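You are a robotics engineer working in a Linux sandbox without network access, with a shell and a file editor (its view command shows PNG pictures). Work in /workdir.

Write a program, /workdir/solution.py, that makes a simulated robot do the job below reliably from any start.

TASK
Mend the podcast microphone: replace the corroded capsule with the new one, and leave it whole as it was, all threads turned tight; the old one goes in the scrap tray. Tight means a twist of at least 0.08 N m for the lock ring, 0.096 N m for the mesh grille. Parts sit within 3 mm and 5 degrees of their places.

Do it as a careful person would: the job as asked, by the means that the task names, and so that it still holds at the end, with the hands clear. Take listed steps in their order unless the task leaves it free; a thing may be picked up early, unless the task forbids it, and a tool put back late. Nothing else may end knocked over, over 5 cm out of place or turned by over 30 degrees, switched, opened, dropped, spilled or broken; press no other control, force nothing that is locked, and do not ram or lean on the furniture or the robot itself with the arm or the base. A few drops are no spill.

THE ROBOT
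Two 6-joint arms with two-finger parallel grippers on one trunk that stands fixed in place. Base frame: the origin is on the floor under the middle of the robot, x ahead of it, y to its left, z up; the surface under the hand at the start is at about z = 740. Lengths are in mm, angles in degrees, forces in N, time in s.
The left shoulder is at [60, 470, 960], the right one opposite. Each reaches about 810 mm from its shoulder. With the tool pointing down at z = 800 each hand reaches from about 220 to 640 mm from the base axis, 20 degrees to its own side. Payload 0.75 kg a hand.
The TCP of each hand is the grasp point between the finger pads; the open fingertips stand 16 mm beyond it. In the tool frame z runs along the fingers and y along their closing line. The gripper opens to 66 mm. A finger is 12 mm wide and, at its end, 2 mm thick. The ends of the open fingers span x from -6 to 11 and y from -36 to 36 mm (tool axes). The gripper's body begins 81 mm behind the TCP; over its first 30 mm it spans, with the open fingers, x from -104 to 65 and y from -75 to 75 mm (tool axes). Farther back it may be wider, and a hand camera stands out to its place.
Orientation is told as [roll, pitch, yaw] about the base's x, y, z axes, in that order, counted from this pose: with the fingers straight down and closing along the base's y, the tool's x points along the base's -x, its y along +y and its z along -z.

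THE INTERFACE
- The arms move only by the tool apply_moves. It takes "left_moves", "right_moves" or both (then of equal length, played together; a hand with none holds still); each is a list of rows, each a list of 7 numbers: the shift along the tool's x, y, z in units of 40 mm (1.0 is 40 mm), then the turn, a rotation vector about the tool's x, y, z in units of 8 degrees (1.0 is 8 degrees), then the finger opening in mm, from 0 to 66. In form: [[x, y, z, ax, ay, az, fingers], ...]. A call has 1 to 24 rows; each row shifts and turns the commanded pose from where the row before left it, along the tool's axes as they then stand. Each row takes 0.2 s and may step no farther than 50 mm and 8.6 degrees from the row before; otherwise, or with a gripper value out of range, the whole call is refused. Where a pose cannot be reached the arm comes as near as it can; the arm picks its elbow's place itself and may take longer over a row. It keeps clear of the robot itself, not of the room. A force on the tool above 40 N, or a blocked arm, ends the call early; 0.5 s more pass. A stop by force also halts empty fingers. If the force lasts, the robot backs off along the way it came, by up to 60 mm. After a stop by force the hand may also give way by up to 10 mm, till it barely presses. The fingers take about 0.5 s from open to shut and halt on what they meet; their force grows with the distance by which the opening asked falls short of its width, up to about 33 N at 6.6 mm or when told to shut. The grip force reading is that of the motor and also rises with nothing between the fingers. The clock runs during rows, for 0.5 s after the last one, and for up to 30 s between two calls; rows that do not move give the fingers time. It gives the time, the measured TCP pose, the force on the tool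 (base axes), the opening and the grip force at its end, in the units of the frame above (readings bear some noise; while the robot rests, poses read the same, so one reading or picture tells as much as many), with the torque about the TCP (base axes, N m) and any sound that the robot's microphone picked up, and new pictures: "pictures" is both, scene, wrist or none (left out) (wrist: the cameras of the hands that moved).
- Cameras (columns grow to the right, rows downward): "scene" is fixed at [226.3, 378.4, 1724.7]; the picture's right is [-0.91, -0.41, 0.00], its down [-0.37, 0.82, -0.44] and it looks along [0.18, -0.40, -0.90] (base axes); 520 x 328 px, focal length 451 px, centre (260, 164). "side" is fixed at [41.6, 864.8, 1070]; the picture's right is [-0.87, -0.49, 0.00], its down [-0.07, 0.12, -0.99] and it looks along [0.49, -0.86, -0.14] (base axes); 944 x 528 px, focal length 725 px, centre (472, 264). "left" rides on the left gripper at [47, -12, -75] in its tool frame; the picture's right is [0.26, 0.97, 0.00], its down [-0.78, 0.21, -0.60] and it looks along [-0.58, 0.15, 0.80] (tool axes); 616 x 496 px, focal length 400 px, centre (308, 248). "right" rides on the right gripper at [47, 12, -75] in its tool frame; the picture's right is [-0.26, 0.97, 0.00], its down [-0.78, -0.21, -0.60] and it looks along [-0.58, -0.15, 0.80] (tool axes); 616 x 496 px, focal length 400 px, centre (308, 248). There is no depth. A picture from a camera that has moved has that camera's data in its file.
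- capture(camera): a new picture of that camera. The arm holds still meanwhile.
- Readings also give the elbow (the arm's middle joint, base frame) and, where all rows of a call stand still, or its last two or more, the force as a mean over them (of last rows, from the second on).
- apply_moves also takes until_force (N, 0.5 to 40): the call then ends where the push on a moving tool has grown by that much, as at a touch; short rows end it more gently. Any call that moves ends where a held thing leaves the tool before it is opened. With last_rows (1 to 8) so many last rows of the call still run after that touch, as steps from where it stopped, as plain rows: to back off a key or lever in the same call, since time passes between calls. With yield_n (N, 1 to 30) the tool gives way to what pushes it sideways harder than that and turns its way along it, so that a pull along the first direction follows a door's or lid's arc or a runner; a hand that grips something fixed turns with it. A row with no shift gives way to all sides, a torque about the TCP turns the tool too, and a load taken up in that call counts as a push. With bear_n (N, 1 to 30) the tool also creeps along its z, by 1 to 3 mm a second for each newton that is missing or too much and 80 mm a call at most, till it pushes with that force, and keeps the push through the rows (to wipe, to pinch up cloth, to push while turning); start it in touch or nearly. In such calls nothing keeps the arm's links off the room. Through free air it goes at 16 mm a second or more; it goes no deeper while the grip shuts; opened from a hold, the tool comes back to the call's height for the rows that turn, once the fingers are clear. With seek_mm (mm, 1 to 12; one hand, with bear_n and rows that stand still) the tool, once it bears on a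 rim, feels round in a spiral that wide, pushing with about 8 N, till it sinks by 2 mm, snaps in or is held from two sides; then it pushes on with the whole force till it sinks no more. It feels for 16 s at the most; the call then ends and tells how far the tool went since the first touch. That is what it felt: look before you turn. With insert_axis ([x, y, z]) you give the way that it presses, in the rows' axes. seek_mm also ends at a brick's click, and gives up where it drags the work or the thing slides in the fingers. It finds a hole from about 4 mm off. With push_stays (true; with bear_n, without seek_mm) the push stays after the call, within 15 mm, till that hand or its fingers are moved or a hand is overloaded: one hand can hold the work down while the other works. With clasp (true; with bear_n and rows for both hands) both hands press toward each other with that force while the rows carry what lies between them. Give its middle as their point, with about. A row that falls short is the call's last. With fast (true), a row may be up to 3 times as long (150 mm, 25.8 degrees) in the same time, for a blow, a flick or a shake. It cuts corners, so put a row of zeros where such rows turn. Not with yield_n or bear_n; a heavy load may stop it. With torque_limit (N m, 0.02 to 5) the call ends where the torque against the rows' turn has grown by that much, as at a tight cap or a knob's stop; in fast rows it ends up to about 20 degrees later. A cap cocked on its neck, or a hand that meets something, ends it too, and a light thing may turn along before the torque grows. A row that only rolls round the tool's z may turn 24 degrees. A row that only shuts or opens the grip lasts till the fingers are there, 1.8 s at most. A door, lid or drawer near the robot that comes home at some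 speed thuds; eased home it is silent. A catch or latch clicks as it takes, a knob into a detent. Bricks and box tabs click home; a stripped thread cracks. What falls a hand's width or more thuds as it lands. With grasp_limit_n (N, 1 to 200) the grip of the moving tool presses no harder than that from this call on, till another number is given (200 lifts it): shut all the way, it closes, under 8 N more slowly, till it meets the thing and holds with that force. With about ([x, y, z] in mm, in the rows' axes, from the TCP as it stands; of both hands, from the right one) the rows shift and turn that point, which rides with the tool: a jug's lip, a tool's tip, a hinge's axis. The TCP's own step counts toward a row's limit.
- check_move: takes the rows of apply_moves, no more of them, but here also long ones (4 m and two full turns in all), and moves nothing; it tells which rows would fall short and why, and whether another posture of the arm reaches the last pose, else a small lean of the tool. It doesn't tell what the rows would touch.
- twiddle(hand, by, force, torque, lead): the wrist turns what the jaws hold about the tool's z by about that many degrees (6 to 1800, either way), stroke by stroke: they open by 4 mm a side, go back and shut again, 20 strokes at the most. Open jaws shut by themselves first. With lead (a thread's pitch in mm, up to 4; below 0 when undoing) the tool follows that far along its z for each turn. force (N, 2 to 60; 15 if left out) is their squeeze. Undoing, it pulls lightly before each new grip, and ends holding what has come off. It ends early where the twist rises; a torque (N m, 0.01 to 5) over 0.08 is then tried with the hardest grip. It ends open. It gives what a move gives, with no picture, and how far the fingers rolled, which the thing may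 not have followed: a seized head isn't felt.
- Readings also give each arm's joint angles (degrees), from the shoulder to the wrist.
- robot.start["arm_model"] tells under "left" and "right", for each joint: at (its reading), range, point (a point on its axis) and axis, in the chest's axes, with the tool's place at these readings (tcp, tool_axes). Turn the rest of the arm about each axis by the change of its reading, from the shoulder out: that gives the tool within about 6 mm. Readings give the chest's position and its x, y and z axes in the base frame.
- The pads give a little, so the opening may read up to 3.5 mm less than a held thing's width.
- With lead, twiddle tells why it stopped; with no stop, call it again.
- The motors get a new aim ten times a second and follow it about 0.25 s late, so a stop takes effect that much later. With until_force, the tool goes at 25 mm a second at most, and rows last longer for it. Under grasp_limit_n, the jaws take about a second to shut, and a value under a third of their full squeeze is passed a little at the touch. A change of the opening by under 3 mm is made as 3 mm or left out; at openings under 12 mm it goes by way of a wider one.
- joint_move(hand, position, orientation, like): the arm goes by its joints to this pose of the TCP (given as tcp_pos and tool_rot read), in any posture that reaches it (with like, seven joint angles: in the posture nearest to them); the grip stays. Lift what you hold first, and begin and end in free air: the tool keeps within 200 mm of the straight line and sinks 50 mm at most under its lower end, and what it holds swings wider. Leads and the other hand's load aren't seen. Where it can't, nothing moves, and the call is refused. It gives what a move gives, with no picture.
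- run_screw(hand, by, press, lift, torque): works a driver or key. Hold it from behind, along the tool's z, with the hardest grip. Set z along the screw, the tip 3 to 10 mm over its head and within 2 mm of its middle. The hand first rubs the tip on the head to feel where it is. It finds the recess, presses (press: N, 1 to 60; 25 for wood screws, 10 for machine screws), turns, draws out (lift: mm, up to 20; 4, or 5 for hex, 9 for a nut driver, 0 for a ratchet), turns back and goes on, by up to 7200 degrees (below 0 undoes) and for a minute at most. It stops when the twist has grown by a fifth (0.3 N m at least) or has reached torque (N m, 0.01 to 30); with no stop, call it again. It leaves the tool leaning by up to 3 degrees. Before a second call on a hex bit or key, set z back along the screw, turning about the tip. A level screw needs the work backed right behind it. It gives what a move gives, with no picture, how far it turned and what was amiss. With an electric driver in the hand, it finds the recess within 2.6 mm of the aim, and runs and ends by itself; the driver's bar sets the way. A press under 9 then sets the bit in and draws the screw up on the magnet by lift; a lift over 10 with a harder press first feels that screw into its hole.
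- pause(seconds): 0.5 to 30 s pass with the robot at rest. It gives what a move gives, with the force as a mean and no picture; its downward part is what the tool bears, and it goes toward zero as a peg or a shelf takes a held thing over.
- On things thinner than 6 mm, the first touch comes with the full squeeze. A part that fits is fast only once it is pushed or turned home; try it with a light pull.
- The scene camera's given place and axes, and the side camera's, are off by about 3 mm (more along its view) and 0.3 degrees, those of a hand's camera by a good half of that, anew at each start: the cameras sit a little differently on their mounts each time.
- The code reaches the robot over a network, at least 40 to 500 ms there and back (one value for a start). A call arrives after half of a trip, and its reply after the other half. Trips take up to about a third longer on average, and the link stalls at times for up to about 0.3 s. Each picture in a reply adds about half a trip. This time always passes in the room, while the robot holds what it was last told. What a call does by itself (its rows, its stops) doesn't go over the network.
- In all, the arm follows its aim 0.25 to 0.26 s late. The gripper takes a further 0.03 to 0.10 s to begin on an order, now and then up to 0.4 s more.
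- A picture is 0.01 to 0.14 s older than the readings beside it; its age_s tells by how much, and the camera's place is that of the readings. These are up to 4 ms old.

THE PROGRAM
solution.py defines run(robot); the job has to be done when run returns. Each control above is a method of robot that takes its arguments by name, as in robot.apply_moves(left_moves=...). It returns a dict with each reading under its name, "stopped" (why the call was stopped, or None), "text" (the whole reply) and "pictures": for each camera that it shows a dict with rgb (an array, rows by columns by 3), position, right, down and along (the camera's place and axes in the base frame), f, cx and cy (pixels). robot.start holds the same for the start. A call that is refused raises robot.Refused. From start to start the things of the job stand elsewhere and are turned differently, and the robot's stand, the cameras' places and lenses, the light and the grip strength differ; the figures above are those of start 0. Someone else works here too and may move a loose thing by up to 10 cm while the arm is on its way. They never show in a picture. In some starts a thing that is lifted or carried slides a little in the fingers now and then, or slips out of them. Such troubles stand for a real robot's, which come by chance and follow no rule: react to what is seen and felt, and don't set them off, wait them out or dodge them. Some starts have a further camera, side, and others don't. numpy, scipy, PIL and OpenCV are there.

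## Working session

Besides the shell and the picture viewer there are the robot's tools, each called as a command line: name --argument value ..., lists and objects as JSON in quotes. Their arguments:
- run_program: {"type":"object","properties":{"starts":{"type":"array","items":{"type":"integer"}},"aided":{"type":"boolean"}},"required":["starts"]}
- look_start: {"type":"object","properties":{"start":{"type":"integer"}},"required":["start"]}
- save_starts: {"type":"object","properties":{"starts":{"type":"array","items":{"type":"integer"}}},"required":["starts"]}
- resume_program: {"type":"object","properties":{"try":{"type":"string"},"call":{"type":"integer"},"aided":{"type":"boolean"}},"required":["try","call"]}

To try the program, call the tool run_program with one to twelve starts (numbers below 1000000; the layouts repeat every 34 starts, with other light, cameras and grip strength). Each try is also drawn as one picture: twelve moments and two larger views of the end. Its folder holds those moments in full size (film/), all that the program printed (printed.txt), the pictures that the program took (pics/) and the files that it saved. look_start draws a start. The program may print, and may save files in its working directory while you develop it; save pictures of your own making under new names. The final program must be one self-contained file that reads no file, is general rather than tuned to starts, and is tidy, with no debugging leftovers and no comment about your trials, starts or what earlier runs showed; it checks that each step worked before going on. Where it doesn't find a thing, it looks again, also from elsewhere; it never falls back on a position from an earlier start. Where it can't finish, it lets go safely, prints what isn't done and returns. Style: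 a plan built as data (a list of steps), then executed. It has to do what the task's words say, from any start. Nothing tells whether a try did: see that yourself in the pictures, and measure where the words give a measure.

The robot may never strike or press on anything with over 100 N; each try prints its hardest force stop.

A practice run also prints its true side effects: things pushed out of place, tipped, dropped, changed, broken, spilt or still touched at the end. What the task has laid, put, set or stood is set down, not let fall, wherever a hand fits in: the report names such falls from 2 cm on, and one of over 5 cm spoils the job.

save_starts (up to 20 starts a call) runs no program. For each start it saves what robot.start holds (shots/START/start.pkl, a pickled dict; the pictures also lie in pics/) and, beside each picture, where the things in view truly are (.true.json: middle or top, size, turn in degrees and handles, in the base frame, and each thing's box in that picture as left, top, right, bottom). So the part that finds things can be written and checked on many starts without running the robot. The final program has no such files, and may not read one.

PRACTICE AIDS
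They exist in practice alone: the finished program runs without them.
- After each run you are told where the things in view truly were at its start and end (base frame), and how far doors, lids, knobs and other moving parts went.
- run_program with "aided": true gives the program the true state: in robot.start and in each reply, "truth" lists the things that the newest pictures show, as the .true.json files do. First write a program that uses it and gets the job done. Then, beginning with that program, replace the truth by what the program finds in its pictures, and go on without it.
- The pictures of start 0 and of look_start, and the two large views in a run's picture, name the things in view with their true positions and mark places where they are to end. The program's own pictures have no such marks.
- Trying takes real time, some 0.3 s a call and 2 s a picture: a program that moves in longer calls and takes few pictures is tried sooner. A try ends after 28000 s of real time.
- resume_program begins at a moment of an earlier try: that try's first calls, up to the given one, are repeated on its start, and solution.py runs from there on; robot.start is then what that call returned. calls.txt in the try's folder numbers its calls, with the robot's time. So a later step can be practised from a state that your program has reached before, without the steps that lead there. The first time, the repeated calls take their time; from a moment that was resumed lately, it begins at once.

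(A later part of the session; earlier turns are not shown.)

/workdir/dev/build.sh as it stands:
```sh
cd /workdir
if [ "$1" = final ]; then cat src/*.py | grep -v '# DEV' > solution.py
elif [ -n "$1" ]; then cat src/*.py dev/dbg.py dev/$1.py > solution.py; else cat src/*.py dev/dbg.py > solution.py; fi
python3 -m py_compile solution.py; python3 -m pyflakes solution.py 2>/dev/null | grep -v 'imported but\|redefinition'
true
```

```bash
cd /workdir; cat src/50_bench.py
```

```text
# ---------------------------------------------------------------- the bench

def block(*sides):
    """Points that fill a box."""
    return np.stack(np.meshgrid(*(np.linspace(a, b, int((b - a) / 18) + 2) for a, b in sides)), -1).reshape(-1, 3)


HOUSING = np.r_[block((-25, 25), (-78, 78), (-200, -72)), block((25, 65), (-35, 35), (-110, -76)),
                block((-112, -25), (-28, 28), (-150, -95))]
SPINS = range(168, -169, -12)
TILTS = range(0, 36, 5)
RIGHTING_TILT = -40
HANDY_REACH = 545.0


class Bench:
    """Knows where things stand, finds them again and takes the hands to them."""

    def __init__(self, robot):
        self.robot = robot
        self.left, self.right = self.hands = Hand(robot, "left"), Hand(robot, "right")
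        self.foam = Foam("foam windscreen", FOAM, (blue_marks, 29, 18), seat=107, waist=33, width=50, squeeze=12)
        self.grille = Grille("mesh grille", GRILLE, (speckle_marks, 40, 14), seat=95, waist=27, width=40, squeeze=18, tight=0.096)
        self.ring = Part("lock ring", RING, (red_marks, 8, 12), seat=105, waist=10, width=32, squeeze=15, tight=0.08)
        self.old = Capsule("corroded capsule", OLD_CAPSULE)
        self.new = Capsule("new capsule", NEW_CAPSULE)
        self.mic = Microphone([self.old, self.ring, self.grille, self.foam])
        self.tray = Tray()
        self.idle_twists, self.first_scene, self.changed = [], None, []
        self.bare, self.clutter = np.zeros(GRID.shape[:2], bool), np.zeros(GRID.shape[:2])

    def standing(self, *but):
        things = self.mic, self.tray, self.foam, self.grille, self.ring, self.old, self.new
        return [thing for thing in things if thing.place is not None and thing not in but]

    def scene(self):
        return View(self.robot.capture(camera="scene")["pictures"]["scene"])

    # -------- the table

    def note_bare(self, view):
        """Adds to the map of the bare table. Unknown things count as the higher the farther they reach from it."""
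        self.bare |= bare_table(view, self.bare | (abs(norm(GRID - self.mic.place) - 110) < 40))
        known = self.table()
        unknown = ~known & np.maximum.accumulate(known)
        self.clutter = np.minimum(12 * unknown + 1.4 * depth(unknown), 170)

    def table(self):
        """The cells that are bare or have things of the job on them."""
        known = self.bare | np.any([thing.distance(GRID) < 12 for thing in self.standing()], 0)
        return known if self.tray.place is None else known | (self.tray.outside(GRID) < 0)

    def ground(self, place):
        """The point under a place on the table, the tray's floor or the microphone's base."""
        on_base = self.mic.distance(flat(place) + UP * TABLE_Z) < 0
        return flat(place) + UP * (TABLE_Z + 10 * on_base + self.tray.floor * (self.tray.outside(place) < 0))

    def room(self, *but):
        """For each cell, how far it is from anything that stands on the table, and from its edge."""
        room = np.minimum(depth(self.table()), self.tray.outside(GRID))
        return np.min([room] + [thing.distance(GRID) - 8 for thing in self.standing(*but)], 0)

    def berth(self):
        """Where the microphone is worked on: where it stands, or the nearest free place within handy reach."""
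        mic, shoulder = self.mic, self.left.chain.shoulder
        if norm(flat(mic.place - shoulder)) < HANDY_REACH + 12:
            return mic.place
        way, beyond = norm(GRID - mic.place), norm(flat(GRID - shoulder)) - HANDY_REACH
        cost = way + 12 * (way - 38).clip(0) + 9 * beyond.clip(0) + 20 * (beyond - 7).clip(0) + 3 * (70 - self.room(mic)).clip(0)
        return mic.place + flat(GRID.reshape(-1, 3)[cost.argmin()] - mic.place)

    def free_spot(self, hand, taker):
        """The handiest bare spot where one hand can put the part that it holds and the taker can pick it up.

        A capsized part is also given the direction in which it is to lie, so that it can be righted.
        """
        part, berth = hand.held, self.berth()
        room = np.minimum(self.room(), np.minimum(norm(GRID - berth), norm(GRID - self.mic.place)) - 90)
        reaches = np.array([norm(flat(GRID - each.chain.shoulder)) for each in (hand, taker)])
        from_edge = np.maximum.accumulate(self.bare).cumsum(0) * CELL
        cost = (norm(GRID - berth) + 3 * (abs(reaches - 420) - 100).clip(0).max(0)
                + 8 * (55 - room).clip(0) + 2 * (110 - from_edge).clip(0))
        cost[(room < max(part.profile)[0] + 6) | (reaches.max(0) > 700)] = np.inf
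        options, tilts = [], [RIGHTING_TILT] if part.capsized and hand.tilt < 45 else TILTS
        while cost.min() < np.inf and not any(option[0] < 0.1 for option in options):
            spot = GRID.reshape(-1, 3)[cost.argmin()]
            outward = spot - taker.chain.shoulder
            for by in (0, 45, -45, 150, -150) if part.capsized else (0,):
                part.axis = part.resting(unit(flat(turned(UP * by) @ outward))) if part.capsized else part.axis
                taking = self.best_grip([taker], part, [spot], tilts)
                options.append((max(self.stance(hand, part, spot)[0], taking[0]), spot, part.axis))
            cost[norm(GRID - spot) < 25 + min(len(options), 25)] = np.inf
        cramp, spot, part.axis = min(options, key=lambda option: option[0], default=(np.inf, None, part.axis))
        log("spot", spot, part.axis, "cramp %.2f" % cramp, len(options))  # DEV
        if cramp > 3:
            raise Failure("there is no room for the %s" % part.name)
        return spot

    # -------- getting about

    def above(self, place):
        """The point over a place at which a tip clears everything on the table."""
        return np.r_[place[:2], max(place[2], TABLE_Z + self.mic.height + 14)]

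    def rise(self, hand):
        """Draws the hand straight up, as far as it reaches, till it is clear."""
        place, lean, _ = hand.tip_pose(hand.goal)
        lowest = place[2] if hand.held else hand.p[2] - 18
        lift = self.above(flat(place))[2] - lowest
        path = [hand.posture(place + UP * z, hand.goal[5], lean, hand.goal) for z in np.arange(lift, 0, -15)[::-1]]
        path = [q for q in path if q is not None]
        if lift > 3 and path and not hand.follow(path, ease=False):
            raise Trouble("the %s hand was stopped on its way up" % hand.name)

    def travel(self, hand, place, spin=0.0, tip=None):
        """Takes a tip to a place by way of free air, with the other hand out of the way."""
        for other in self.hands:
            if other is not hand:
                self.park(other)
        if tip is None and norm(place - hand.at) < 15:
            hand.move(place, pace=8)
        else:
            self.fly(hand, place, spin, hand.tip if tip is None else tip)

    def fly(self, hand, place, spin, tip):
        self.rise(hand)
        held_tip, hand.tip, hand.parked = hand.tip, tip, False
        hand.opening = hand.opening if hand.held else 66.0
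        try:
            if not hand.move(self.above(place), place, spin=spin, pace=28):
                raise Trouble("the %s hand was stopped on its way" % hand.name)
        finally:
            hand.tip = held_tip if hand.held else tip

    def park(self, hand):
        if not hand.parked:
            self.fly(hand, hand.chain.shoulder * [1, 1.25, 0] + [230, 0, TABLE_Z + 270], 0.0, BARE_TIP)
            hand.parked = True

    def stance(self, hand, part, place, tilt=None):
        """How cramped a hand is at best with a part at a place (0 not at all, over 1 too much), and its spin for that.

        The part is gripped with the given tilt, or else as it is held now.
        """
        held = tilt is None
        tip, best = hand.tip if held else part.tip(tilt), (np.inf, 0.0)
        turn_matters = part.capsized or part.place is not None and norm(place - part.place) < 15
        others = [thing for thing in self.standing(part) if thing is not self.mic or norm(flat(thing.place - place)) > 15]
        for spin in sorted(SPINS, key=lambda spin: abs(abs(spin) - 36 * (len(part.misses) % 5))):
            q = hand.posture(place, spin, tip=tip)
            high = None if q is None else hand.posture(self.above(place), spin, near=q, tip=tip)
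            if high is None:
                continue
            tcp, axes, _ = hand.chain.forward(q)
            axes = axes @ hand.error(spin)
            half = np.array([0, hand.wide if held else part.opening(axes[:, 1]), 0]) / 2
            finger = np.r_[np.linspace(FINGER[:4], FINGER[4:], 7).reshape(-1, 3) + half, np.linspace(PAD, PAD + half, 15)]
            housing, fingers = tcp + HOUSING @ axes.T, tcp + np.r_[finger, finger * [1, -1, 1]] @ axes.T
            to_trunk = np.max([housing[:, 0] - 145, abs(housing[:, 1]) - 320, housing[:, 2] - 940], 0).min()
            buried = max((TABLE_Z + cell(self.clutter, points) - points[:, 2]).max() for points in (housing, fingers))
            askew = angle(flat(axes @ hand.grain), flat(part.axis)) if held else part.askew(axes, tilt)
            cramp = max(0, (35 - min(q[2], high[2] + 3)) / 9, (26 - min(q[4], high[4])) / 9, (abs(q[3]) - 65) / 25,
                        (q[4] - 114) / 7, (q[1] - 62.5) / 3, (25 - to_trunk) / 15, 0.7 * buried / (abs(buried) + 10),
                        turn_matters * (askew - 7) / 20,
                        *((14 - thing.distance(housing).min()) / 10 for thing in others),
                        *((6 - thing.distance(fingers).min()) / 6 for thing in others))
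            if cramp < best[0] - 0.05:
                best = cramp, float(spin)
            if cramp == 0:
                return 0, float(spin)
        return best

    def best_grip(self, hands, part, places, tilts=TILTS):
        """The least cramped way to carry a part between the places: cramp, hand and tilt."""
        best = np.inf, None, None
        for tilt in tilts:
            for hand in hands:
                cramp = max(self.stance(hand, part, place, tilt)[0] for place in places)
                if cramp == 0:
                    return 0, hand, tilt
                if cramp < best[0] - 0.05:
                    best = cramp, hand, tilt
        return best

    def overlook(self, hand, place, least_tilt=0, spin=0.0, distance=370.0):
        """A wide picture of a place from above."""
        aim = hand.mount + distance * unit(hand.lens[2] - 0.2 * hand.lens[1])
        for tilt in range(least_tilt, 46, 5):
            axis = turned([0, tilt, 0]) @ -UP
            q = hand.posture(place, spin, tip=np.array([aim, axis]))
            if q is not None:
                tip = np.array([PAD, axis])
                station = self.above(hand.chain.forward(q, PAD)[0] - UP * 35) + UP * 35
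                station[2] = max(station[2], TABLE_Z + 200)
                if hand.posture(station, spin, tip=tip) is not None:
                    self.travel(hand, station, spin, tip)
                    break
        return hand.mask(hand.picture())

    # -------- finding things

    def lookouts(self, near):
        """Places all over the table, the nearest first."""
        places = GRID[70:240:75, 70::75].reshape(-1, 3)
        if self.bare.any():
            places = places[cell(blurred(self.table(), 60), places) > 0.1]
        return places[np.argsort(norm(places - (places.mean(0) if near is None else near)))]

    def changes(self, thing):
        """Places where the scene camera shows something new since the survey, the plainest first."""
        if self.first_scene is None:
            return
        for hand in self.hands:
            self.park(hand)
        view = self.scene()
        for other in self.standing(thing, self.tray):
            view.hide(lathe(other.profile, other.place + other.foot(other.axis), other.axis), 2)
        change = view.tone - self.first_scene.tone
        change = ramp(norm(change - np.median(change, (0, 1))), 12, 50) * view.free
        self.changed = [place for place, strength in spots(view, (lambda _: change, 12, 1.3 * thing.marks[2]))
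                        if strength > 0.07 and cell(blurred(self.table(), 25), place) > 0.1]
        log("  changes", *["%s" % p[:2] for p in self.changed[:9]], len(self.changed))  # DEV
        yield from self.changed[:6]

    def likeness(self, view, thing, match):
        """A match counts for less where another thing stands, where nothing has changed, and after misses there."""
        if match.score < 0.3 or match.share_seen < 0.5:
            return -1.0
        middle = match.origin + match.axis * thing.height / 2
        doubt = 0.08 * sum(norm(flat(middle - miss)) < 25 for miss in thing.misses)
        if thing is not self.mic:
            doubt += 0.25 * any(other.distance(middle) < 4 for other in self.standing(thing, self.tray))
            if thing.fallen and self.tray.outside(middle) > 20:
                doubt += 0.15 * all(norm(flat(middle - place)) > 30 for place in self.changed)
        return thing.likeness(view, match) - doubt

    def sightings(self, hand, view, thing, hint):
        """Matches of a thing anywhere on the table in a hand's picture, the likeliest first."""
        guesses = [place for place, _ in spots(view, thing.marks)]
        if thing is not self.mic:
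            self.note_bare(view)
            around = blurred(self.table(), 25)
            guesses = [self.ground(place) for place in guesses if cell(around, place) > 0.3
                       and all(other.distance(place + UP * 18) > 6 for other in self.standing(thing, self.tray))]
        matches = [hand.fit(view, thing, place, 2 + 0.3 * thing.marks[2]) for place in guesses[:4]]
        matches += [] if hint is None else [hand.fit(view, thing, self.ground(hint), 10)]
        for match in matches:  # DEV
            seen(hand, view, thing, match, rate=self.likeness(view, thing, match))  # DEV
        rated = sorted(((self.likeness(view, thing, match), match) for match in matches), key=lambda pair: -pair[0])
        return [match for likeness, match in rated if likeness > -0.08]

    def confirm(self, hand, thing, match, spin):
        """Makes sure of a sighting from right over it."""
        place = match.origin - thing.foot(thing.resting(match.axis))
        view = self.overlook(hand, place, spin=spin, distance=300)
        match = hand.fit(view, thing, place if thing is self.mic else self.ground(place), 8)
        seen(hand, view, thing, match, rate=self.likeness(view, thing, match))  # DEV
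        if self.likeness(view, thing, match) < 0.05:
            return False
        thing.seen_as(match)
        thing.fallen &= abs(thing.axis[2]) > 0.5
        return True

    def search(self, hand, thing):
        """Looks for a thing around its last place, where the scene has changed, and all over the table.

        Then it does so again from other sides and with the other hand.
        """
        def places():
            if last is not None and not thing.fallen:
                yield last, None
            if thing is not self.mic:
                yield from ((place, place) for place in self.changes(thing))
            yield from ((place, None) for place in self.lookouts(self.mic.place if last is None else last))

        last, other = thing.place, self.left if hand is self.right else self.right
        for hand, spin in ((hand, 0), (hand, 50), (other, 0), (hand, -50)):
            thing.fallen |= thing is not self.mic and (spin != 0 and last is not None or not thing.upright)
            for place, hint in places():
                view = self.overlook(hand, place, spin=spin)
                if any(self.confirm(hand, thing, match, spin) for match in self.sightings(hand, view, thing, hint)):
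                    return
        raise Failure("the %s is nowhere to be seen" % thing.name)

    def find_tray(self, hand):
        """Looks for the tray from the hand, from the scene camera, and then from all over the table."""
        def views():
            if self.tray.place is not None:
                yield self.overlook(hand, self.tray.place)
            self.park(hand)
            yield self.scene()
            yield from (self.overlook(hand, place) for place in self.lookouts(self.tray.place))

        if not any(self.tray.spot(view) for view in views()):
            raise Failure("the scrap tray is nowhere to be seen")

    def align(self, hand):
        """Learns how the hand is truly turned, by a slanting look at the microphone from afar."""
        view = self.overlook(hand, self.mic.place + UP * 40, least_tilt=15)
        sighted = copy.copy(self.mic)
        if hand.sight(sighted, 15, view):
            seen_at, known_at = flat(sighted.place - hand.p), flat(self.mic.place - hand.p)
            if angle(seen_at, known_at) < 9 and abs(norm(seen_at) - norm(known_at)) < 15:
                hand.correct(swing(seen_at, known_at))
        log("align", hand.name, turn_of(hand.skew), hand.mount, len(hand.mounts))  # DEV
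```

```bash
cd /workdir; cat src/60_job.py; cat dev/p11.py dev/p12.py dev/dbg.py
```

```text
# ---------------------------------------------------------------- handling

THREAD_LENGTH = 3.0
PITCH = 1.0
STROKE = 160.0
HARDEST = 200


class Handling(Bench):
    """Picking up, setting down, and taking parts off the microphone and putting them on."""

    def target(self, part):
        return self.mic.place + UP * (part.seat + part.rise) if part in self.mic.parts else part.target()

    def approach(self, hand, part, tilt, inset=PAD[0]):
        """Brings the open fingers just over a part. Tells whether it is still as it was."""
        thing = self.mic if part in self.mic.parts else part
        before, target = copy.copy(thing), self.target(part)
        spin = self.stance(hand, part, target, tilt)[1]
        part.misses.append(thing.place)
        self.travel(hand, target + UP * part.headroom, spin, part.tip(tilt, inset))
        if not hand.sight(thing, 6):
            self.search(hand, thing)
            return False
        part.misses.pop()
        if norm(flat(thing.place - before.place)) > 8 or angle(thing.axis, before.axis) > 12:
            return False
        thing.fallen = False
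        return True

    def grasp(self, hand, part, squeeze):
        """Centres the fingers round a part that is under or between them and shuts them."""
        thing = self.mic if part in self.mic.parts else part
        hand.opening, target = part.opening(hand.tool[:, 1]), self.target(part)
        if norm(target - hand.at) > 8:
            hand.move(np.r_[target[:2], hand.at[2]], target + UP * 2, pace=8)
        if not hand.sight(thing, 3) or norm(self.target(part) - hand.at) > 12:
            part.misses.append(thing.place)
            return False
        hand.settle(self.target(part), 0.9, 1.3)
        return hand.close_on(part, self.target(part), squeeze)

    def pick(self, hand, part, tilt):
        """Picks a part up. A righting grip goes on to give it a quarter turn toward upright."""
        if hand.lean_doubt > 1:
            self.align(hand)
        if self.approach(hand, part, tilt) and self.grasp(hand, part, part.squeeze):
            part.place, part.dropped, part.misses = None, False, []
            part.axis = UP if part.upright else part.axis
            hand.move(hand.at + UP * 25, pace=8)
            if tilt == RIGHTING_TILT:
                self.rise(hand)
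                turn, part.axis = (90, ROUND[0]) if part.axis[2] < -0.5 else (angle(part.axis, UP), UP)
                hand.tip = part.tip(tilt + turn)
            hand.check_hold(hand.picture())

    def lower(self, hand, base, height, lowest, lag=2.5):
        """Sinks the held part over a base point in short steps till it is held up. Gives the height reached."""
        shift = flat(hand.tip_pose(hand.goal)[0] - base) + 0.6 * flat(base - hand.at)
        while height > lowest:
            height, before = height - 4, hand.at[2]
            hand.move(base + shift.clip(-3, 3) + UP * height, pace=2, ease=False)
            shift = shift.clip(-3, 3) + 0.5 * flat(base - hand.at)
            log("  down %d" % height, hand.at - base, shift[:2], hand.reply[hand.name + "_contact_force"], np.degrees(hand.tip_pose(hand.q)[1][:2]), hand.width)  # DEV
            if hand.at[2] > max(base[2] + height + lag, before - 3):
                break
        return hand.at[2] - base[2]

    def hover(self, hand, place, height):
        """Brings the held part upright over a place, and gives the picture from there."""
        for _ in range(3):
            tip = hand.tip
            self.travel(hand, place + UP * height, self.stance(hand, hand.held, place)[1])
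            view = hand.picture()
            hand.check_hold(view)
            if angle(tip[1], hand.tip[1]) < 4:
                break
        return hand.mask(view)

    def set_down(self, hand, place):
        """Puts the held part down at a place.

        If it is held up early, something is in the way and the hand keeps hold of it. If that happens
        at three places, it is the part itself that hangs lower than it seems.
        """
        part = hand.held
        self.hover(hand, place, 36)
        if self.lower(hand, place, 36, 12, 8) > 19 or self.lower(hand, place, 12, -4 if part.soft else -12) > 11:
            show(hand, "ODD in the way", part.name)  # DEV
            self.bare &= norm(GRID - place) > 30
            part.balks += 1
            if part.balks % 3:
                return
        part.axis, part.place = UP if part.upright else part.resting(hand.tool @ hand.grain), hand.at
        part.place += hand.at - part.target()
        hand.let_go()
        part.fallen = not hand.sight(part, 3)
        show(hand, "set down", part.name, "micro")  # DEV

    def take_off(self, part, tilt):
        """Lifts the top part off the microphone, unless the microphone comes along."""
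        hand, mic = self.left, self.mic
        if not (self.approach(hand, part, tilt) and self.grasp(hand, part, part.squeeze)):
            return
        start = hand.at
        mic.remove(part)
        hand.move(start + UP * 12, pace=2)
        view = hand.mask(hand.picture())
        stays, comes = (Match(view, BODY, place, UP, hand.p, (2, 2, 0.5, 0.3, 0.3)).score
                        for place in (mic.place, mic.place + hand.at - start))
        show(hand, "lift stays %.2f comes %.2f" % (stays, comes), "micro", part.name)  # DEV
        if comes > stays:
            log("ODD comes along")  # DEV
            mic.add(part, part.rise)
            hand.move(start - UP, pace=2)
            hand.let_go()
            part.rise = max(0.0, part.rise - PITCH)
            return
        hand.move(np.r_[start[:2], mic.place[2] + mic.height + 8], pace=3)

    def put_on(self, part):
        """Lowers the held part onto the microphone.

        Each time that it catches, it is aimed a little differently. Every third time it is put down,
        and the empty hand has a clear look at the microphone.
        """
        hand, mic, catches = self.left, self.mic, part.catches
        rise = THREAD_LENGTH if part.tight else 0.0
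        rest, height, before = part.seat + rise, mic.height + 10, mic.place
        view = self.hover(hand, mic.place + UP * rest, height + 2 - rest)
        if not hand.sight(mic, 0.6 if part.soft else 3, view):
            self.search(hand, mic)
            return
        log("  mic shift", mic.place - before)  # DEV
        if norm(flat(mic.place - before)) > 8:
            return
        base = mic.place + (0.6 if part.soft else 0.25) * (catches % 6) * ROUND[catches * 46 % len(ROUND)]
        hand.settle(base + UP * height, 1.0, 1.5)
        if part.soft:
            self.lower(hand, base, height, height - 12)
            height -= 12
            hand.grip(part.width + 3.2)  # It only passes the grille when it is round.
        if self.lower(hand, base, height, rest - 8, 7 if part.soft else 2.5) < rest + (8 if part.soft else 2):
            mic.add(part, rise)
            hand.let_go()
            show(hand, "put on", part.name, "micro")  # DEV
            return
        show(hand, "CAUGHT", part.name, "micro")  # DEV
        hand.opening = min(hand.opening, part.width)
        hand.move(base + UP * (mic.height + 10), pace=3)
        part.catches += 1
        if part.catches % 3 == 0:
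            self.set_down(hand, self.free_spot(hand, hand))
            if not hand.held:
                self.approach(hand, mic, 10)

    def gauge(self, part, enough):
        """How far the microphone's top part stands above its seat, or None if it does not show there.

        Unless that is little enough, it is measured again from two other sides.
        """
        hand, mic, rises = self.left, self.mic, []
        for spin in (0, 30, -30):
            if spin or norm(hand.at - self.target(part)) > 20:
                self.travel(hand, self.target(part) + UP * part.headroom, spin, part.tip(10))
            view = hand.mask(hand.picture())
            if hand.sight(mic, 3, view):
                match = hand.fit(view, part, self.target(part), 1.0)
                seen(hand, view, part, match)  # DEV
                log("rise", float(match.origin[2] - mic.place[2] - part.seat))  # DEV
                rises += [match.origin[2] - mic.place[2] - part.seat] if match.score > 0.4 else []
            if min(rises, default=enough) < enough:
                break
        return min(rises, default=None)

    def find_fallen(self, part, near):
        """Finds a part that has come down: on the microphone, seated or perched, or else anywhere and any way up."""
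        hand, mic = self.left, self.mic
        if part.upright:
            view = self.overlook(hand, mic.place + UP * 100, least_tilt=15, distance=260)
            hand.sight(mic, 6, view)
            match = max((hand.fit(view, part, mic.place + UP * height, 4)
                         for height in np.arange(part.seat + 2, mic.height + 4, 8)), key=lambda match: match.score)
            seen(hand, view, part, match, rate=part.likeness(view, match) if match.score > .3 else -1.0)  # DEV
            if match.score > 0.3 and part.likeness(view, match) > 0.1:
                part.seen_as(match)
                if norm(part.place - mic.place - UP * (part.seat + 1)) < 6 or part.soft:
                    mic.add(part, part.place[2] - mic.place[2] - part.seat if part.soft else THREAD_LENGTH * bool(part.tight))
                return
        part.place, part.fallen, part.dropped = self.ground(near), True, True
        self.search(hand, part)

    def pass_on(self, part, place, hands):
        """One move toward having a part in one of the hands, gripped so that it can be put at a place.

        Gives that hand once it is so.
        """
        holder = next((hand for hand in self.hands if hand.held is part), None)
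        if holder in hands and not part.capsized and -7 < holder.tilt < 45 and self.stance(holder, part, place)[0] <= 1:
            return holder
        if holder:
            taker = min(hands, key=lambda hand: norm(place - hand.chain.shoulder))
            self.set_down(holder, self.free_spot(holder, taker))
            return None
        able, start = [self.left] if part in self.mic.parts else self.hands, self.target(part)
        if part.capsized:
            cramp, hand, tilt = self.best_grip(able, part, [start], [RIGHTING_TILT])
        else:
            cramp, hand, tilt = self.best_grip([hand for hand in able if hand in hands], part, [start, place])
        if cramp > 0.75:
            cramp, hand, tilt = self.best_grip(able, part, [start])
        if cramp > 1.5:
            raise Failure("no hand gets at the %s" % part.name)
        log("way", part.name, hand.name, tilt, "cramp %.2f" % cramp)  # DEV
        if part in self.mic.parts:
            self.take_off(part, tilt)
        else:
            self.pick(hand, part, tilt)
        return None

    def shift(self, mic, place):
        """Carries the microphone a short way, just over the table."""
        hand = self.left
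        cramp, _, tilt = self.best_grip([hand], mic, [mic.place, place])
        if cramp < 1.5 and self.approach(hand, mic, tilt) and self.grasp(hand, mic, mic.squeeze):
            self.bare |= mic.distance(GRID) < 12
            hand.move(hand.at + UP * 14, place + UP * 14, pace=5)
            show(hand, "carried", "micro")  # DEV
            self.lower(hand, place, 14, -8)
            mic.place = hand.at
            hand.let_go()
            hand.sight(mic, 5)
            show(hand, "moved", "micro")  # DEV

    def draw_near(self, mic):
        """Brings the microphone where the hand can turn its threads."""
        for _ in tries(5, "the microphone cannot be brought within reach"):
            berth = self.berth()
            if norm(berth - mic.place) < 6:
                return
            self.shift(mic, berth)

    def bite(self, part, spin):
        """Grips a threaded part for a stroke, and presses so that the microphone does not turn along."""
        hand = self.left
        self.draw_near(self.mic)
        hand.tip = part.tip(0, 1.2)
        place, lean, _ = hand.tip_pose(hand.q)
        if (norm(place - self.target(part)) > 8 or angle(lean, UP) > 4) and not self.approach(hand, part, 0, 1.2):
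            return False
        hand.roll(spin)
        self.idle_twists.append(abs(hand.twist))
        if not self.grasp(hand, part, HARDEST):
            self.rise(hand)
            return False
        hand.move(hand.at - UP * 5, ease=False)
        return True

    def turn_home(self, part):
        """One tightening stroke, in ever shorter steps till the thread is at its end. Gives the twist reached."""
        hand, idle, twists = self.left, np.median(self.idle_twists), [0.0] * 3
        yaws = []  # DEV
        while hand.goal[5] > -STROKE and np.mean(twists[-2:]) < 0.26 and twists[-1] < 0.3 and np.sum(twists[-16:]) < 2.7:
            step = 2.0 if max(twists[-2:]) > 0.06 else max(8.0, 360 * (part.rise / PITCH - 0.4))
            before = hand.goal[5]
            ran = hand.roll(max(before - step, -STROKE), 7, **({"torque_limit": 0.02} if step > 8 else {}))
            part.rise = max(0.0, part.rise - (before - hand.goal[5]) / 360 * PITCH)
            twists.append(hand.twist - idle if ran else 0.07)
            yaws.append(yaw(hand, part) if np.mean(twists[-3:]) > 0.09 else "")  # DEV
            if not ran:
                hand.move(hand.at - UP * 5, ease=False)
        log("  idle %.3f twists" % idle, " ".join("%d%s" % (100 * t, y) for t, y in zip(twists[3:], yaws)))  # DEV
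        return np.mean(twists[-3:]) if hand.goal[5] > -STROKE else 0.0


# ---------------------------------------------------------------- the steps

class Job(Handling):
    """The steps of the repair. Each goes on from the state that it finds and checks its outcome."""

    def survey(self, mic):
        for hand in self.hands:
            self.park(hand)
            hand.jump(hand.goal)
            hand.picture()
        view, hand = self.scene(), self.left
        mic.place = next((place for place, _ in spots(view, mic.marks)), None)
        for _ in tries(4, "the microphone does not show clearly"):
            if mic.place is not None:
                self.align(hand)
                self.travel(hand, mic.place + UP * (mic.height + 25) + 30 * unit(flat(hand.p - mic.place)), tip=self.foam.tip(5))
                if hand.sight(mic, 10):
                    break
            self.search(hand, mic)
        mic.home = mic.place
        self.align(hand)
        self.tray.spot(view)
        self.note_bare(view)
        for side in (-50, 20):
            toward = turned(UP * side) @ unit(flat(hand.chain.shoulder - mic.place))
            self.note_bare(self.overlook(hand, mic.place + 130 * toward))
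        if self.tray.place is None:
            self.find_tray(hand)
        self.search(hand, self.new)
        self.first_scene = view

    def unscrew(self, part):
        hand = self.left
        for _ in tries(12, "the %s does not come loose" % part.name):
            if part.rise >= THREAD_LENGTH:
                return
            if self.bite(part, -STROKE):
                hand.roll(STROKE, 12)
                self.idle_twists.append(abs(hand.twist))
                self.mic.add(part, min(THREAD_LENGTH, part.rise + (hand.q[5] + STROKE) / 360 * PITCH))
                hand.let_go()
                show(hand, "undone", "micro", part.name)  # DEV

    def set_aside(self, part):
        hand = self.left
        for _ in tries(12, "the %s cannot be set aside" % part.name):
            if part in self.mic.parts and part.tight:
                self.unscrew(part)
            if part.place is not None and part.upright:
                return
            if self.pass_on(part, self.mic.place + UP * part.seat, [hand]):
                self.set_down(hand, self.free_spot(hand, hand))

    def scrap(self, part):
        tray = self.tray
        self.find_tray(self.left)
        for _ in tries(14, "the %s cannot be brought to the tray" % part.name):
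            if part.place is not None and tray.outside(part.place) < 0:
                if not part.dropped or part.misses or self.best_grip(self.hands, part, [part.target()])[0] > 0.7:
                    return
            hand = self.pass_on(part, tray.place + UP * tray.floor, self.hands)
            if hand:
                self.set_down(hand, tray.place + UP * tray.floor)
                self.find_tray(hand)

    def fit(self, part):
        mic, slack = self.mic, 4.0 if part.tight else 2.0
        for _ in tries(30, "the %s does not go on" % part.name):
            if part in mic.parts:
                limit = slack + THREAD_LENGTH * bool(part.tight)
                rise = self.gauge(part, limit)
                if rise is None:
                    log("ODD absent")  # DEV
                    mic.remove(part)
                    self.find_fallen(part, mic.place)
                    rise = part.rise
                if part in mic.parts and rise < limit:
                    return
                log("ODD too high")  # DEV
            if self.pass_on(part, mic.place + UP * part.seat, [self.left]):
                self.put_on(part)

    def tighten(self, part):
        for _ in tries(16, "the %s does not get tight" % part.name):
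            if self.bite(part, STROKE):
                twist = self.turn_home(part)
                self.mic.rebuild()
                self.left.let_go()
                self.left.sight(self.mic, 3)
                show(self.left, "stroke %.2f left %.2f" % (twist, part.rise), "micro", part.name)  # DEV
                if twist > 1.5 * part.tight:
                    if part.rise < 1.2 or (self.gauge(part, 1.5) or 0.0) < 1.5:
                        return
                    log("ODD binds")  # DEV
                    self.set_aside(part)
                    self.fit(part)

    def put_back(self, mic):
        for _ in range(4):
            away = flat(mic.place - mic.home)
            place = mic.place - away + 12 * unit(away)
            if norm(away) < 30 or cell(self.room(mic), place) < 50:
                return
            self.shift(mic, place)

    def withdraw(self, _):
        for hand in self.hands:
            for _ in range(3):
                if hand.held:
                    self.set_down(hand, self.free_spot(hand, hand))
            self.park(hand)

    def release_microphone(self):
        for hand in self.hands:
            if {hand.held, hand.lost} & {self.mic, *self.mic.parts}:
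                hand.lost = None
                hand.let_go()
                self.rise(hand)

    def recover(self):
        """Finds what has slipped from the fingers."""
        self.release_microphone()
        for hand in self.hands:
            if hand.lost:
                show(hand, "SLIPPED", "micro", hand.lost.name)  # DEV
                hand.let_go()
                self.find_fallen(hand.lost, hand.at)
                log("FELL", hand.lost.place, hand.lost.axis, tr(self.robot.capture(camera="left"), hand.lost.name))  # DEV
                hand.lost = None

    def carry_out(self, step, thing):
        """Runs a step, and takes it up again after a mishap."""
        for _ in tries(10, "the work on the %s keeps going wrong" % thing.name):
            try:
                self.recover()
                return step(self, thing)
            except Trouble as trouble:
                log("RETRY", trouble)  # DEV
                print("Trying again, because %s." % trouble)

    def give_up(self):
        try:
            self.release_microphone()
            self.withdraw(self.mic)
        except (Trouble, Failure, self.robot.Refused) as trouble:
            print("The hands are not clear, because %s." % trouble)


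PLAN = [
    ("look over the bench", Job.survey, "mic"),
    ("pull off the foam windscreen", Job.set_aside, "foam"),
    ("bring the microphone within reach", Job.draw_near, "mic"),
    ("unscrew the mesh grille", Job.unscrew, "grille"),
    ("set the mesh grille aside", Job.set_aside, "grille"),
    ("unscrew the lock ring", Job.unscrew, "ring"),
    ("set the lock ring aside", Job.set_aside, "ring"),
    ("put the corroded capsule in the scrap tray", Job.scrap, "old"),
    ("put the new capsule in", Job.fit, "new"),
    ("put the lock ring on", Job.fit, "ring"),
    ("tighten the lock ring", Job.tighten, "ring"),
    ("put the mesh grille on", Job.fit, "grille"),
    ("tighten the mesh grille", Job.tighten, "grille"),
    ("put the microphone back in its place", Job.put_back, "mic"),
    ("push the foam windscreen on", Job.fit, "foam"),
    ("take the hands away", Job.withdraw, "mic"),
]


def run(robot):
    job = Job(robot)
    for number, (words, step, name) in enumerate(PLAN):
        log("==", words, "t%d" % job.left.reply["time"])  # DEV
        try:
            job.carry_out(step, getattr(job, name))
        except (Failure, robot.Refused) as failure:
            log("TROUBLE", failure)  # DEV
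            job.give_up()
            print("Stopped, because %s. Not done: %s." % (failure, "; ".join(words for words, _, _ in PLAN[number:])))
            return
    print("The microphone is mended.")
_run=run
def run(robot):
    rng=np.random.default_rng(int(abs(sum(robot.start['left_tcp_pos']))*10)+SEED)
    plan={n:int(rng.integers(0,WHICH)) for n in ('foam','grille','ring')}; plan.update(new=0,corroded=0)
    plan={n:k for n,k in plan.items() if n in DROPS}; log('PLAN',plan)
    armed=[0]; am=robot.apply_moves; fly=Bench.fly
    class R:
        def __getattr__(s,n): return getattr(robot,n)
        def apply_moves(s,**k):
            rows=k.get('left_moves') or k.get('right_moves')
            if armed[0] and len(rows)>=9:
                i=int(rng.integers(1,len(rows)-6))
                for r in rows[i:i+5]: r[6]=min(66,armed[0]+26)
                armed[0]=0; log('ODD drop at row',i,len(rows))
            return am(**k)
    def f(self,hand,place,spin,tip):
        if hand.held and norm(flat(place-hand.at))>60:
            for n in plan:
                if n in hand.held.name:
                    plan[n]-=1
                    if plan[n]==-1: self.rise(hand); armed[0]=hand.held.width
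        try: fly(self,hand,place,spin,tip)
        finally: armed[0]=0
    Bench.fly=f
    _run(R())
SEED=3; WHICH=1; DROPS=('foam','grille','ring'); PLAN=PLAN[:7]; LIMIT[0]=1200
PLAN=PLAN[:3]+[PLAN[14],PLAN[1]]*6+[PLAN[14]]


# ---- development only
import builtins, pickle
from PIL import Image
np.set_printoptions(precision=1, suppress=True, linewidth=220)
_f = open('log.txt', 'w')
def log(*a): builtins.print(*[('%.2f' % x if isinstance(x, float) else '[' + ' '.join('%.1f' % y for y in x) + ']' if isinstance(x, (np.ndarray, list)) and np.ndim(x) == 1 else x) for x in a], file=_f, flush=True)
def truth(d, name):
    for x in d.get('truth', []):
        if name in x['name'] and 'centre' in x and 'holder' not in x['name']: return x
def tr(d, *names):
    X = [(n, truth(d, n)) for n in names or ('micro', 'new', 'corr', 'ring', 'grille', 'foam')]
    return 'T ' + ' | '.join('%s %g %g %g y%d t%d' % (n, *x['centre'], x.get('yaw', 0), x.get('tilt', 0)) for n, x in X if x)
def show(h, tag, *names):
    p, lean, _ = h.tip_pose(h.goal); d = h.reply
    log(tag, 't%d' % d['time'], 'at', h.at, 'miss', h.at - p, 'spin %d' % h.q[5], 'F', d[h.name + '_contact_force'], 'tw', h.twist, 'w %.1f' % h.width, d['stopped'] or '', *[l for l in d['text'].split('\n') if 'sound' in l.lower() or 'hear' in l or 'out of reach' in l],
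        tr(h.robot.capture(camera=h.name), *names) if names and 'truth' in h.robot.start else '')
SIDE = False
def draw(v, ms, k=2):
    im = cv2.resize(v.rgb, None, fx=k, fy=k, interpolation=cv2.INTER_CUBIC)
    for m in ms:
        if m.dev:
            for u, g in zip(m.dev['U'], m.dev['good']): cv2.circle(im, tuple(((u + .5) * k - .5).round().astype(int).tolist()), 1, (0, 255, 0) if g > .4 else (255, 0, 255), -1)
    return im
def cut(v,m):
    d=m.dev; lo,hi=d['U'].min(0),d['U'].max(0); c=lo+hi; h=(hi-lo).max()+30
    return np.array(Image.fromarray(draw(v,[m])).crop((int(c[0]-h),int(c[1]-h),int(c[0]+h),int(c[1]+h))))
_n = [0]
def seen(h, v, thing, m, held=False, rate=False):
    _n[0] += 1
    if held: log('  #%d hold' % _n[0], thing.name, (m.origin - h.p) @ h.tool, np.degrees(m.axis @ h.tool)[:2], 'd', m.change, 'score', float(m.score))
    else: log('  #%d see' % _n[0], thing.name, m.origin + (m.axis - UP) * thing.height, 'd', m.change, 'score', float(m.score), 'dbt', float(m.doubt[3:].max()), *(['ax', m.axis] if m.axis[2] < .9 else []), *(['like', float(rate)] if rate else []))
    T = [x for x in _T[0] if thing.name in x['name'] and 'centre' in x]
    if not held and T and (thing.dropped or not thing.upright) and norm(m.origin + m.axis * thing.height / 2 - T[0]['centre']) < 40 and not hasattr(v, 'kept'):
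        v.kept = 1
        pickle.dump(dict(name=thing.name, T=T[0], p=h.p, png=cv2.imencode('.png', v.rgb)[1], free=cv2.imencode('.png', v.free)[1], centre=v.centre, axes=v.axes, f=v.f, middle=v.middle, origin=m.origin, axis=m.axis, score=m.score), open('v%03d.pkl' % _n[0], 'wb'))
    if 0 and isinstance(thing, Capsule) and not held and m.score > .4:
        mid = m.origin + m.axis * 15; T = sorted((float(norm(mid - x['centre'])), x['name']) for x in _T[0] if 'centre' in x)[:1]
        u = v.project(mid).astype(int); r = int(45 * v.f / norm(mid - v.centre)); box = np.s_[max(u[1] - r, 0):u[1] + r, max(u[0] - r, 0):u[0] + r]
        pickle.dump(dict(want=thing.name, T=T, score=m.score, axis=m.axis, far=norm(mid - v.centre), facing=unit(v.centre - m.origin) @ m.axis, rgb=v.rgb[box], free=v.free[box] > 0, body=v.inside(HEAD, m)[box], all=v.inside(thing.profile, m)[box], top=v.inside([(6.5, 30.6)], m)[box], ref=np.percentile(hues(v)[0][v.free > 0], 70)), open('c%03d.pkl' % _n[0], 'wb'))
    if m.dev and m.score > .3: Image.fromarray(cut(v, m)).resize((360, 360)).save('m%03d.jpg' % _n[0], quality=90)
def yaw(h, part):
    if 'truth' not in h.robot.start: return ''
    d = h.robot.capture(camera='left'); a, b = truth(d, part.name), truth(d, 'micro')
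    return '(%d,%d)' % ((a['yaw'] - b['yaw']) % 360, b['yaw']) if a and b else ''

_T = [[]]
class Spy:
    def __init__(s, robot): s.r = robot
    def __getattr__(s, n): return getattr(s.r, n)
    def capture(s, **k):
        d = s.r.capture(**k); _T[0] = d.get('truth', [])
        if d.get('time', 0) > LIMIT[0]: LIMIT[0] = 1e9; raise Failure('DEV time limit')
        return d
LIMIT = [2200]
_plain = run
def run(robot): _plain(Spy(robot))
```

```bash
cd /workdir; sh dev/build.sh p12; cat dev/fo.py; cat dev/sum.sh dev/brief.sh dev/lg.sh; ls runs | tail -12
```

```text
import re,sys,glob,numpy as np
for f in sorted(glob.glob('runs/%s_*/log.txt'%sys.argv[1])):
    L=open(f).read().split('\n'); rows=[]; print(f); n=0
    for l in L:
        if ' hold foam' in l: hold=re.findall(r'\[(.*?)\]',l)[:2]; rows=[]
        if 'see micro' in l: see=re.findall(r'\[(.*?)\]',l)[0]+' '+re.search(r'score (\S+)',l)[1]
        if l.startswith('  down'): rows.append(l)
        if (l.startswith('put on') or l.startswith('CAUGHT')) and 'T foam' in l:
            n+=1
            if n>int(sys.argv[2]): break
            R=[r for r in rows if 130<int(r.split()[1])<152]
            print(l[:6],hold,see,'|',' '.join('(%s)%.0f'%(' '.join('%.0f'%float(x) if i==2 else x for i,x in enumerate(re.findall(r'\[(.*?)\]',r)[0].split())),float(r.split()[-1])) for r in R[1:5]),re.search(r'y-?\d+ (t\d+)',l)[1])
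cd /workdir; n=$(ls -d runs/* | tail -1 | cut -d/ -f2 | cut -d_ -f1); for d in $(ls -d runs/${1:-$n}_* | sort -V); do echo "## $d $(tail -1 $d/calls.txt)"; sh dev/brief.sh $d | grep -E 'STOPPED|SLIPPED|FELL|CAUGHT|TROUBLE|RETRY|stroke 0\.[0-9]*[1-9]|^rise|ODD|^way.*(right|cramp 0.[1-9]|cramp 1)' | sed 's/; the commanded pose is now the measured one//; s/^\(stroke [0-9.]* left [0-9.]*\) .*/\1/; s/^CAUGHT.* T \([a-z]*\) .*/CAUGHT \1/; s/^STOPPED.*torque.*/tq/; /^STOPPED.* w [45][0-9].*left the tool *$/d' | cut -c1-200 | awk '/^rise|^stroke|^CAUGHT|^way|^tq/{printf "%s; ",$0; next}{print}'; echo; done
cd /workdir; d=${1:-$(ls -d runs/* | tail -1)}; cut -c1-220 $d/log.txt | sed 's/ miss .* w / w /; s/microphone/mic/; s/foam windscreen/foam/; s/mesh grille/grille/; s/lock ring/ring/; s/corroded capsule/old/; s/new capsule/new/'
# lg.sh run_start 'from-regex' n
cd /workdir; sh dev/brief.sh runs/$1 | grep -v '  down\|  settle' | sed -n "/$2/,\$p" | sed 's/ d \[[^]]*\]//; s/ dbt [0-9.]*//; s/\([0-9][0-9]\)\.[0-9]\([] ]\)/\1\2/g; s/; the commanded.*one//' | cut -c1-150 | head -${3:-40}
047_start100
047_start16
047_start53
047_start55
048_start57
048_start58
048_start59
048_start60
048_start61
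048_start62
048_start63
048_start64
```

run_program --starts '[100,55,16,53]' --aided true

```text
start 100: the program ran to its end; ended at 993 s after 654 calls; force stops 0; side effects: none; picture: runs/049_start100/film.png
truly, at the start (base frame, mm): podcast microphone middle [394.0, -17.0, 796.0], turned -89.0 degrees; new capsule middle [265.0, -56.0, 755.0], turned -136.0 degrees; foam windscreen middle [394.0, -17.0, 876.0], turned -89.0 degrees; mesh grille middle [394.0, -17.0, 864.0], turned -89.0 degrees; scrap tray top [452.0, -170.0, 744.0], turned -90.0 degrees; capsule holder middle [312.0, -140.0, 746.0], turned 90.0 degrees; scrap tray middle [452.0, -170.0, 753.0], turned -90.0 degrees; black keycap middle [312.0, 356.0, 745.0], turned -84.0 degrees; orange keycap middle [372.0, 356.0, 745.0], turned -99.0 degrees; leaflet middle [658.0, 83.0, 873.0], turned -79.0 degrees; jog wheel middle [492.0, 350.0, 748.0], turned 90.0 degrees; purple keycap middle [312.0, 408.0, 745.0], turned -92.0 degrees; blue keycap middle [372.0, 408.0, 745.0], turned -84.0 degrees; green keycap middle [432.0, 408.0, 745.0], turned -90.0 degrees; red plug middle [358.0, -525.0, 745.0], turned 90.0 degrees
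truly, at the end (base frame, mm): podcast microphone middle [372.0, 14.0, 796.0], turned -88.0 degrees; new capsule middle [265.0, -56.0, 755.0], turned -136.0 degrees; foam windscreen middle [373.0, 13.0, 876.0], turned -93.0 degrees; mesh grille middle [372.0, 14.0, 864.0], turned -88.0 degrees; scrap tray top [452.0, -170.0, 744.0], turned -90.0 degrees; capsule holder middle [312.0, -140.0, 746.0], turned 90.0 degrees; scrap tray middle [452.0, -170.0, 753.0], turned -90.0 degrees; red plug middle [358.0, -565.0, 745.0], turned 90.0 degrees; red plug middle [358.0, -525.0, 745.0], turned 90.0 degrees; leaflet middle [658.0, 83.0, 873.0], turned -79.0 degrees; red patch lead middle [474.0, -545.0, 742.0]; orange keycap middle [372.0, 356.0, 745.0], turned -99.0 degrees; black keycap middle [312.0, 356.0, 745.0], turned -84.0 degrees; jog wheel middle [492.0, 350.0, 748.0], turned 90.0 degrees; blue keycap middle [372.0, 408.0, 745.0], turned -84.0 degrees; green keycap middle [432.0, 408.0, 745.0], turned -90.0 degrees
Trying again, because the foam windscreen has slipped from the fingers.
Trying again, because the foam windscreen has slipped from the fingers.
Trying again, because the left hand does not reach [371.  13. 905.].
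The microphone is mended.

start 55: the program ran to its end; ended at 1019 s after 623 calls; force stops 0; side effects: none; picture: runs/049_start55/film.png
truly, at the start (base frame, mm): podcast microphone middle [483.0, 104.0, 796.0], turned -33.0 degrees; new capsule middle [382.0, -184.0, 755.0], turned -69.0 degrees; foam windscreen middle [483.0, 104.0, 876.0], turned -33.0 degrees; mesh grille middle [483.0, 104.0, 864.0], turned -33.0 degrees; scrap tray top [556.0, -63.0, 744.0], turned 146.0 degrees; capsule holder middle [412.0, -90.0, 746.0], turned 90.0 degrees; scrap tray middle [556.0, -63.0, 753.0], turned 146.0 degrees; black keycap middle [412.0, 406.0, 745.0], turned -84.0 degrees; orange keycap middle [472.0, 406.0, 745.0], turned -99.0 degrees; purple keycap middle [412.0, 458.0, 745.0], turned -92.0 degrees; blue keycap middle [472.0, 458.0, 745.0], turned -84.0 degrees
truly, at the end (base frame, mm): podcast microphone middle [472.0, 115.0, 796.0], turned -32.0 degrees; new capsule middle [382.0, -184.0, 755.0], turned -69.0 degrees; foam windscreen middle [472.0, 115.0, 876.0], turned -168.0 degrees; mesh grille middle [472.0, 115.0, 864.0], turned -32.0 degrees; scrap tray top [556.0, -63.0, 744.0], turned 146.0 degrees; scrap tray middle [556.0, -63.0, 753.0], turned 146.0 degrees; capsule holder middle [412.0, -90.0, 746.0], turned 90.0 degrees; leaflet middle [746.0, 147.0, 873.0], turned -87.0 degrees; red plug middle [458.0, -515.0, 745.0], turned 90.0 degrees; red plug middle [458.0, -475.0, 745.0], turned 90.0 degrees; orange keycap middle [472.0, 406.0, 745.0], turned -99.0 degrees; black keycap middle [412.0, 406.0, 745.0], turned -84.0 degrees; jog wheel middle [592.0, 400.0, 748.0], turned 90.0 degrees; blue keycap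 middle [472.0, 458.0, 745.0], turned -84.0 degrees; green keycap middle [532.0, 458.0, 745.0], turned -90.0 degrees; purple keycap middle [412.0, 458.0, 745.0], turned -92.0 degrees
Trying again, because the foam windscreen has slipped from the fingers.
Trying again, because the foam windscreen has slipped from the fingers.
Trying again, because the foam windscreen has slipped from the fingers.
The microphone is mended.

start 16: the program ran to its end; ended at 1169 s after 786 calls; force stops 0; side effects: none; picture: runs/049_start16/film.png
truly, at the start (base frame, mm): podcast microphone middle [477.0, 94.0, 796.0], turned -130.0 degrees; new capsule middle [362.0, 72.0, 755.0], turned 24.0 degrees; foam windscreen middle [477.0, 94.0, 876.0], turned -130.0 degrees; mesh grille middle [477.0, 94.0, 864.0], turned -130.0 degrees; scrap tray top [502.0, -70.0, 744.0], turned -90.0 degrees; capsule holder middle [362.0, -40.0, 746.0], turned 90.0 degrees; scrap tray middle [502.0, -70.0, 753.0], turned -90.0 degrees
truly, at the end (base frame, mm): podcast microphone middle [466.0, 108.0, 796.0], turned -124.0 degrees; new capsule middle [362.0, 72.0, 755.0], turned 24.0 degrees; foam windscreen middle [467.0, 107.0, 876.0], turned 51.0 degrees; mesh grille middle [466.0, 108.0, 864.0], turned -124.0 degrees; scrap tray top [502.0, -70.0, 744.0], turned -90.0 degrees; scrap tray middle [502.0, -70.0, 753.0], turned -90.0 degrees; capsule holder middle [362.0, -40.0, 746.0], turned 90.0 degrees; leaflet middle [746.0, 66.0, 873.0], turned -84.0 degrees; red plug middle [408.0, -465.0, 745.0], turned 90.0 degrees; red plug middle [408.0, -425.0, 745.0], turned 90.0 degrees; red patch lead middle [524.0, -445.0, 742.0]; jog wheel middle [542.0,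 450.0, 748.0], turned 90.0 degrees; orange keycap middle [422.0, 456.0, 745.0], turned -99.0 degrees; black keycap middle [362.0, 456.0, 745.0], turned -84.0 degrees; green keycap middle [482.0, 508.0, 745.0], turned -90.0 degrees; blue keycap middle [422.0, 508.0, 745.0], turned -84.0 degrees
Trying again, because the foam windscreen has slipped from the fingers.
Trying again, because the foam windscreen has slipped from the fingers.
Trying again, because the foam windscreen has slipped from the fingers.
Trying again, because the foam windscreen has slipped from the fingers.
Trying again, because the foam windscreen has slipped from the fingers.
The microphone is mended.

start 53: the program ran to its end; ended at 1321 s after 871 calls; force stops 0; side effects: none; picture: runs/049_start53/film.png
truly, at the start (base frame, mm): podcast microphone middle [519.0, 141.0, 796.0], turned -140.0 degrees; new capsule middle [397.0, 31.0, 755.0], turned -179.0 degrees; foam windscreen middle [519.0, 141.0, 876.0], turned -140.0 degrees; mesh grille middle [519.0, 141.0, 864.0], turned -140.0 degrees; scrap tray top [497.0, -62.0, 744.0], turned -91.0 degrees; capsule holder middle [412.0, -90.0, 746.0], turned 90.0 degrees; scrap tray middle [497.0, -62.0, 753.0], turned -91.0 degrees; black keycap middle [412.0, 406.0, 745.0], turned -84.0 degrees; orange keycap middle [472.0, 406.0, 745.0], turned -99.0 degrees; purple keycap middle [412.0, 458.0, 745.0], turned -92.0 degrees; blue keycap middle [472.0, 458.0, 745.0], turned -84.0 degrees
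truly, at the end (base frame, mm): podcast microphone middle [501.0, 154.0, 796.0], turned -140.0 degrees; new capsule middle [397.0, 31.0, 755.0], turned -179.0 degrees; foam windscreen middle [502.0, 153.0, 876.0], turned 92.0 degrees; mesh grille middle [501.0, 154.0, 864.0], turned -140.0 degrees; scrap tray top [497.0, -62.0, 744.0], turned -91.0 degrees; scrap tray middle [497.0, -62.0, 753.0], turned -91.0 degrees; capsule holder middle [412.0, -90.0, 746.0], turned 90.0 degrees; leaflet middle [801.0, 99.0, 873.0], turned -104.0 degrees; orange keycap middle [472.0, 406.0, 745.0], turned -99.0 degrees; jog wheel middle [592.0, 400.0, 748.0], turned 90.0 degrees; black keycap middle [412.0, 406.0, 745.0], turned -84.0 degrees; red plug middle [458.0, -515.0, 745.0], turned 90.0 degrees; red plug middle [458.0, -475.0, 745.0], turned 90.0 degrees; green keycap middle [532.0, 458.0, 745.0], turned -90.0 degrees; blue keycap middle [472.0, 458.0, 745.0], turned -84.0 degrees; purple keycap middle [412.0, 458.0, 745.0], turned -92.0 degrees
Trying again, because the foam windscreen has slipped from the fingers.
Trying again, because the foam windscreen has slipped from the fingers.
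Trying again, because the foam windscreen has slipped from the fingers.
Trying again, because the foam windscreen has slipped from the fingers.
Trying again, because the foam windscreen has slipped from the fingers.
Trying again, because the left hand was stopped on its way up.
Trying again, because the foam windscreen has slipped from the fingers.
Trying again, because the foam windscreen has slipped from the fingers.
The microphone is mended.
```

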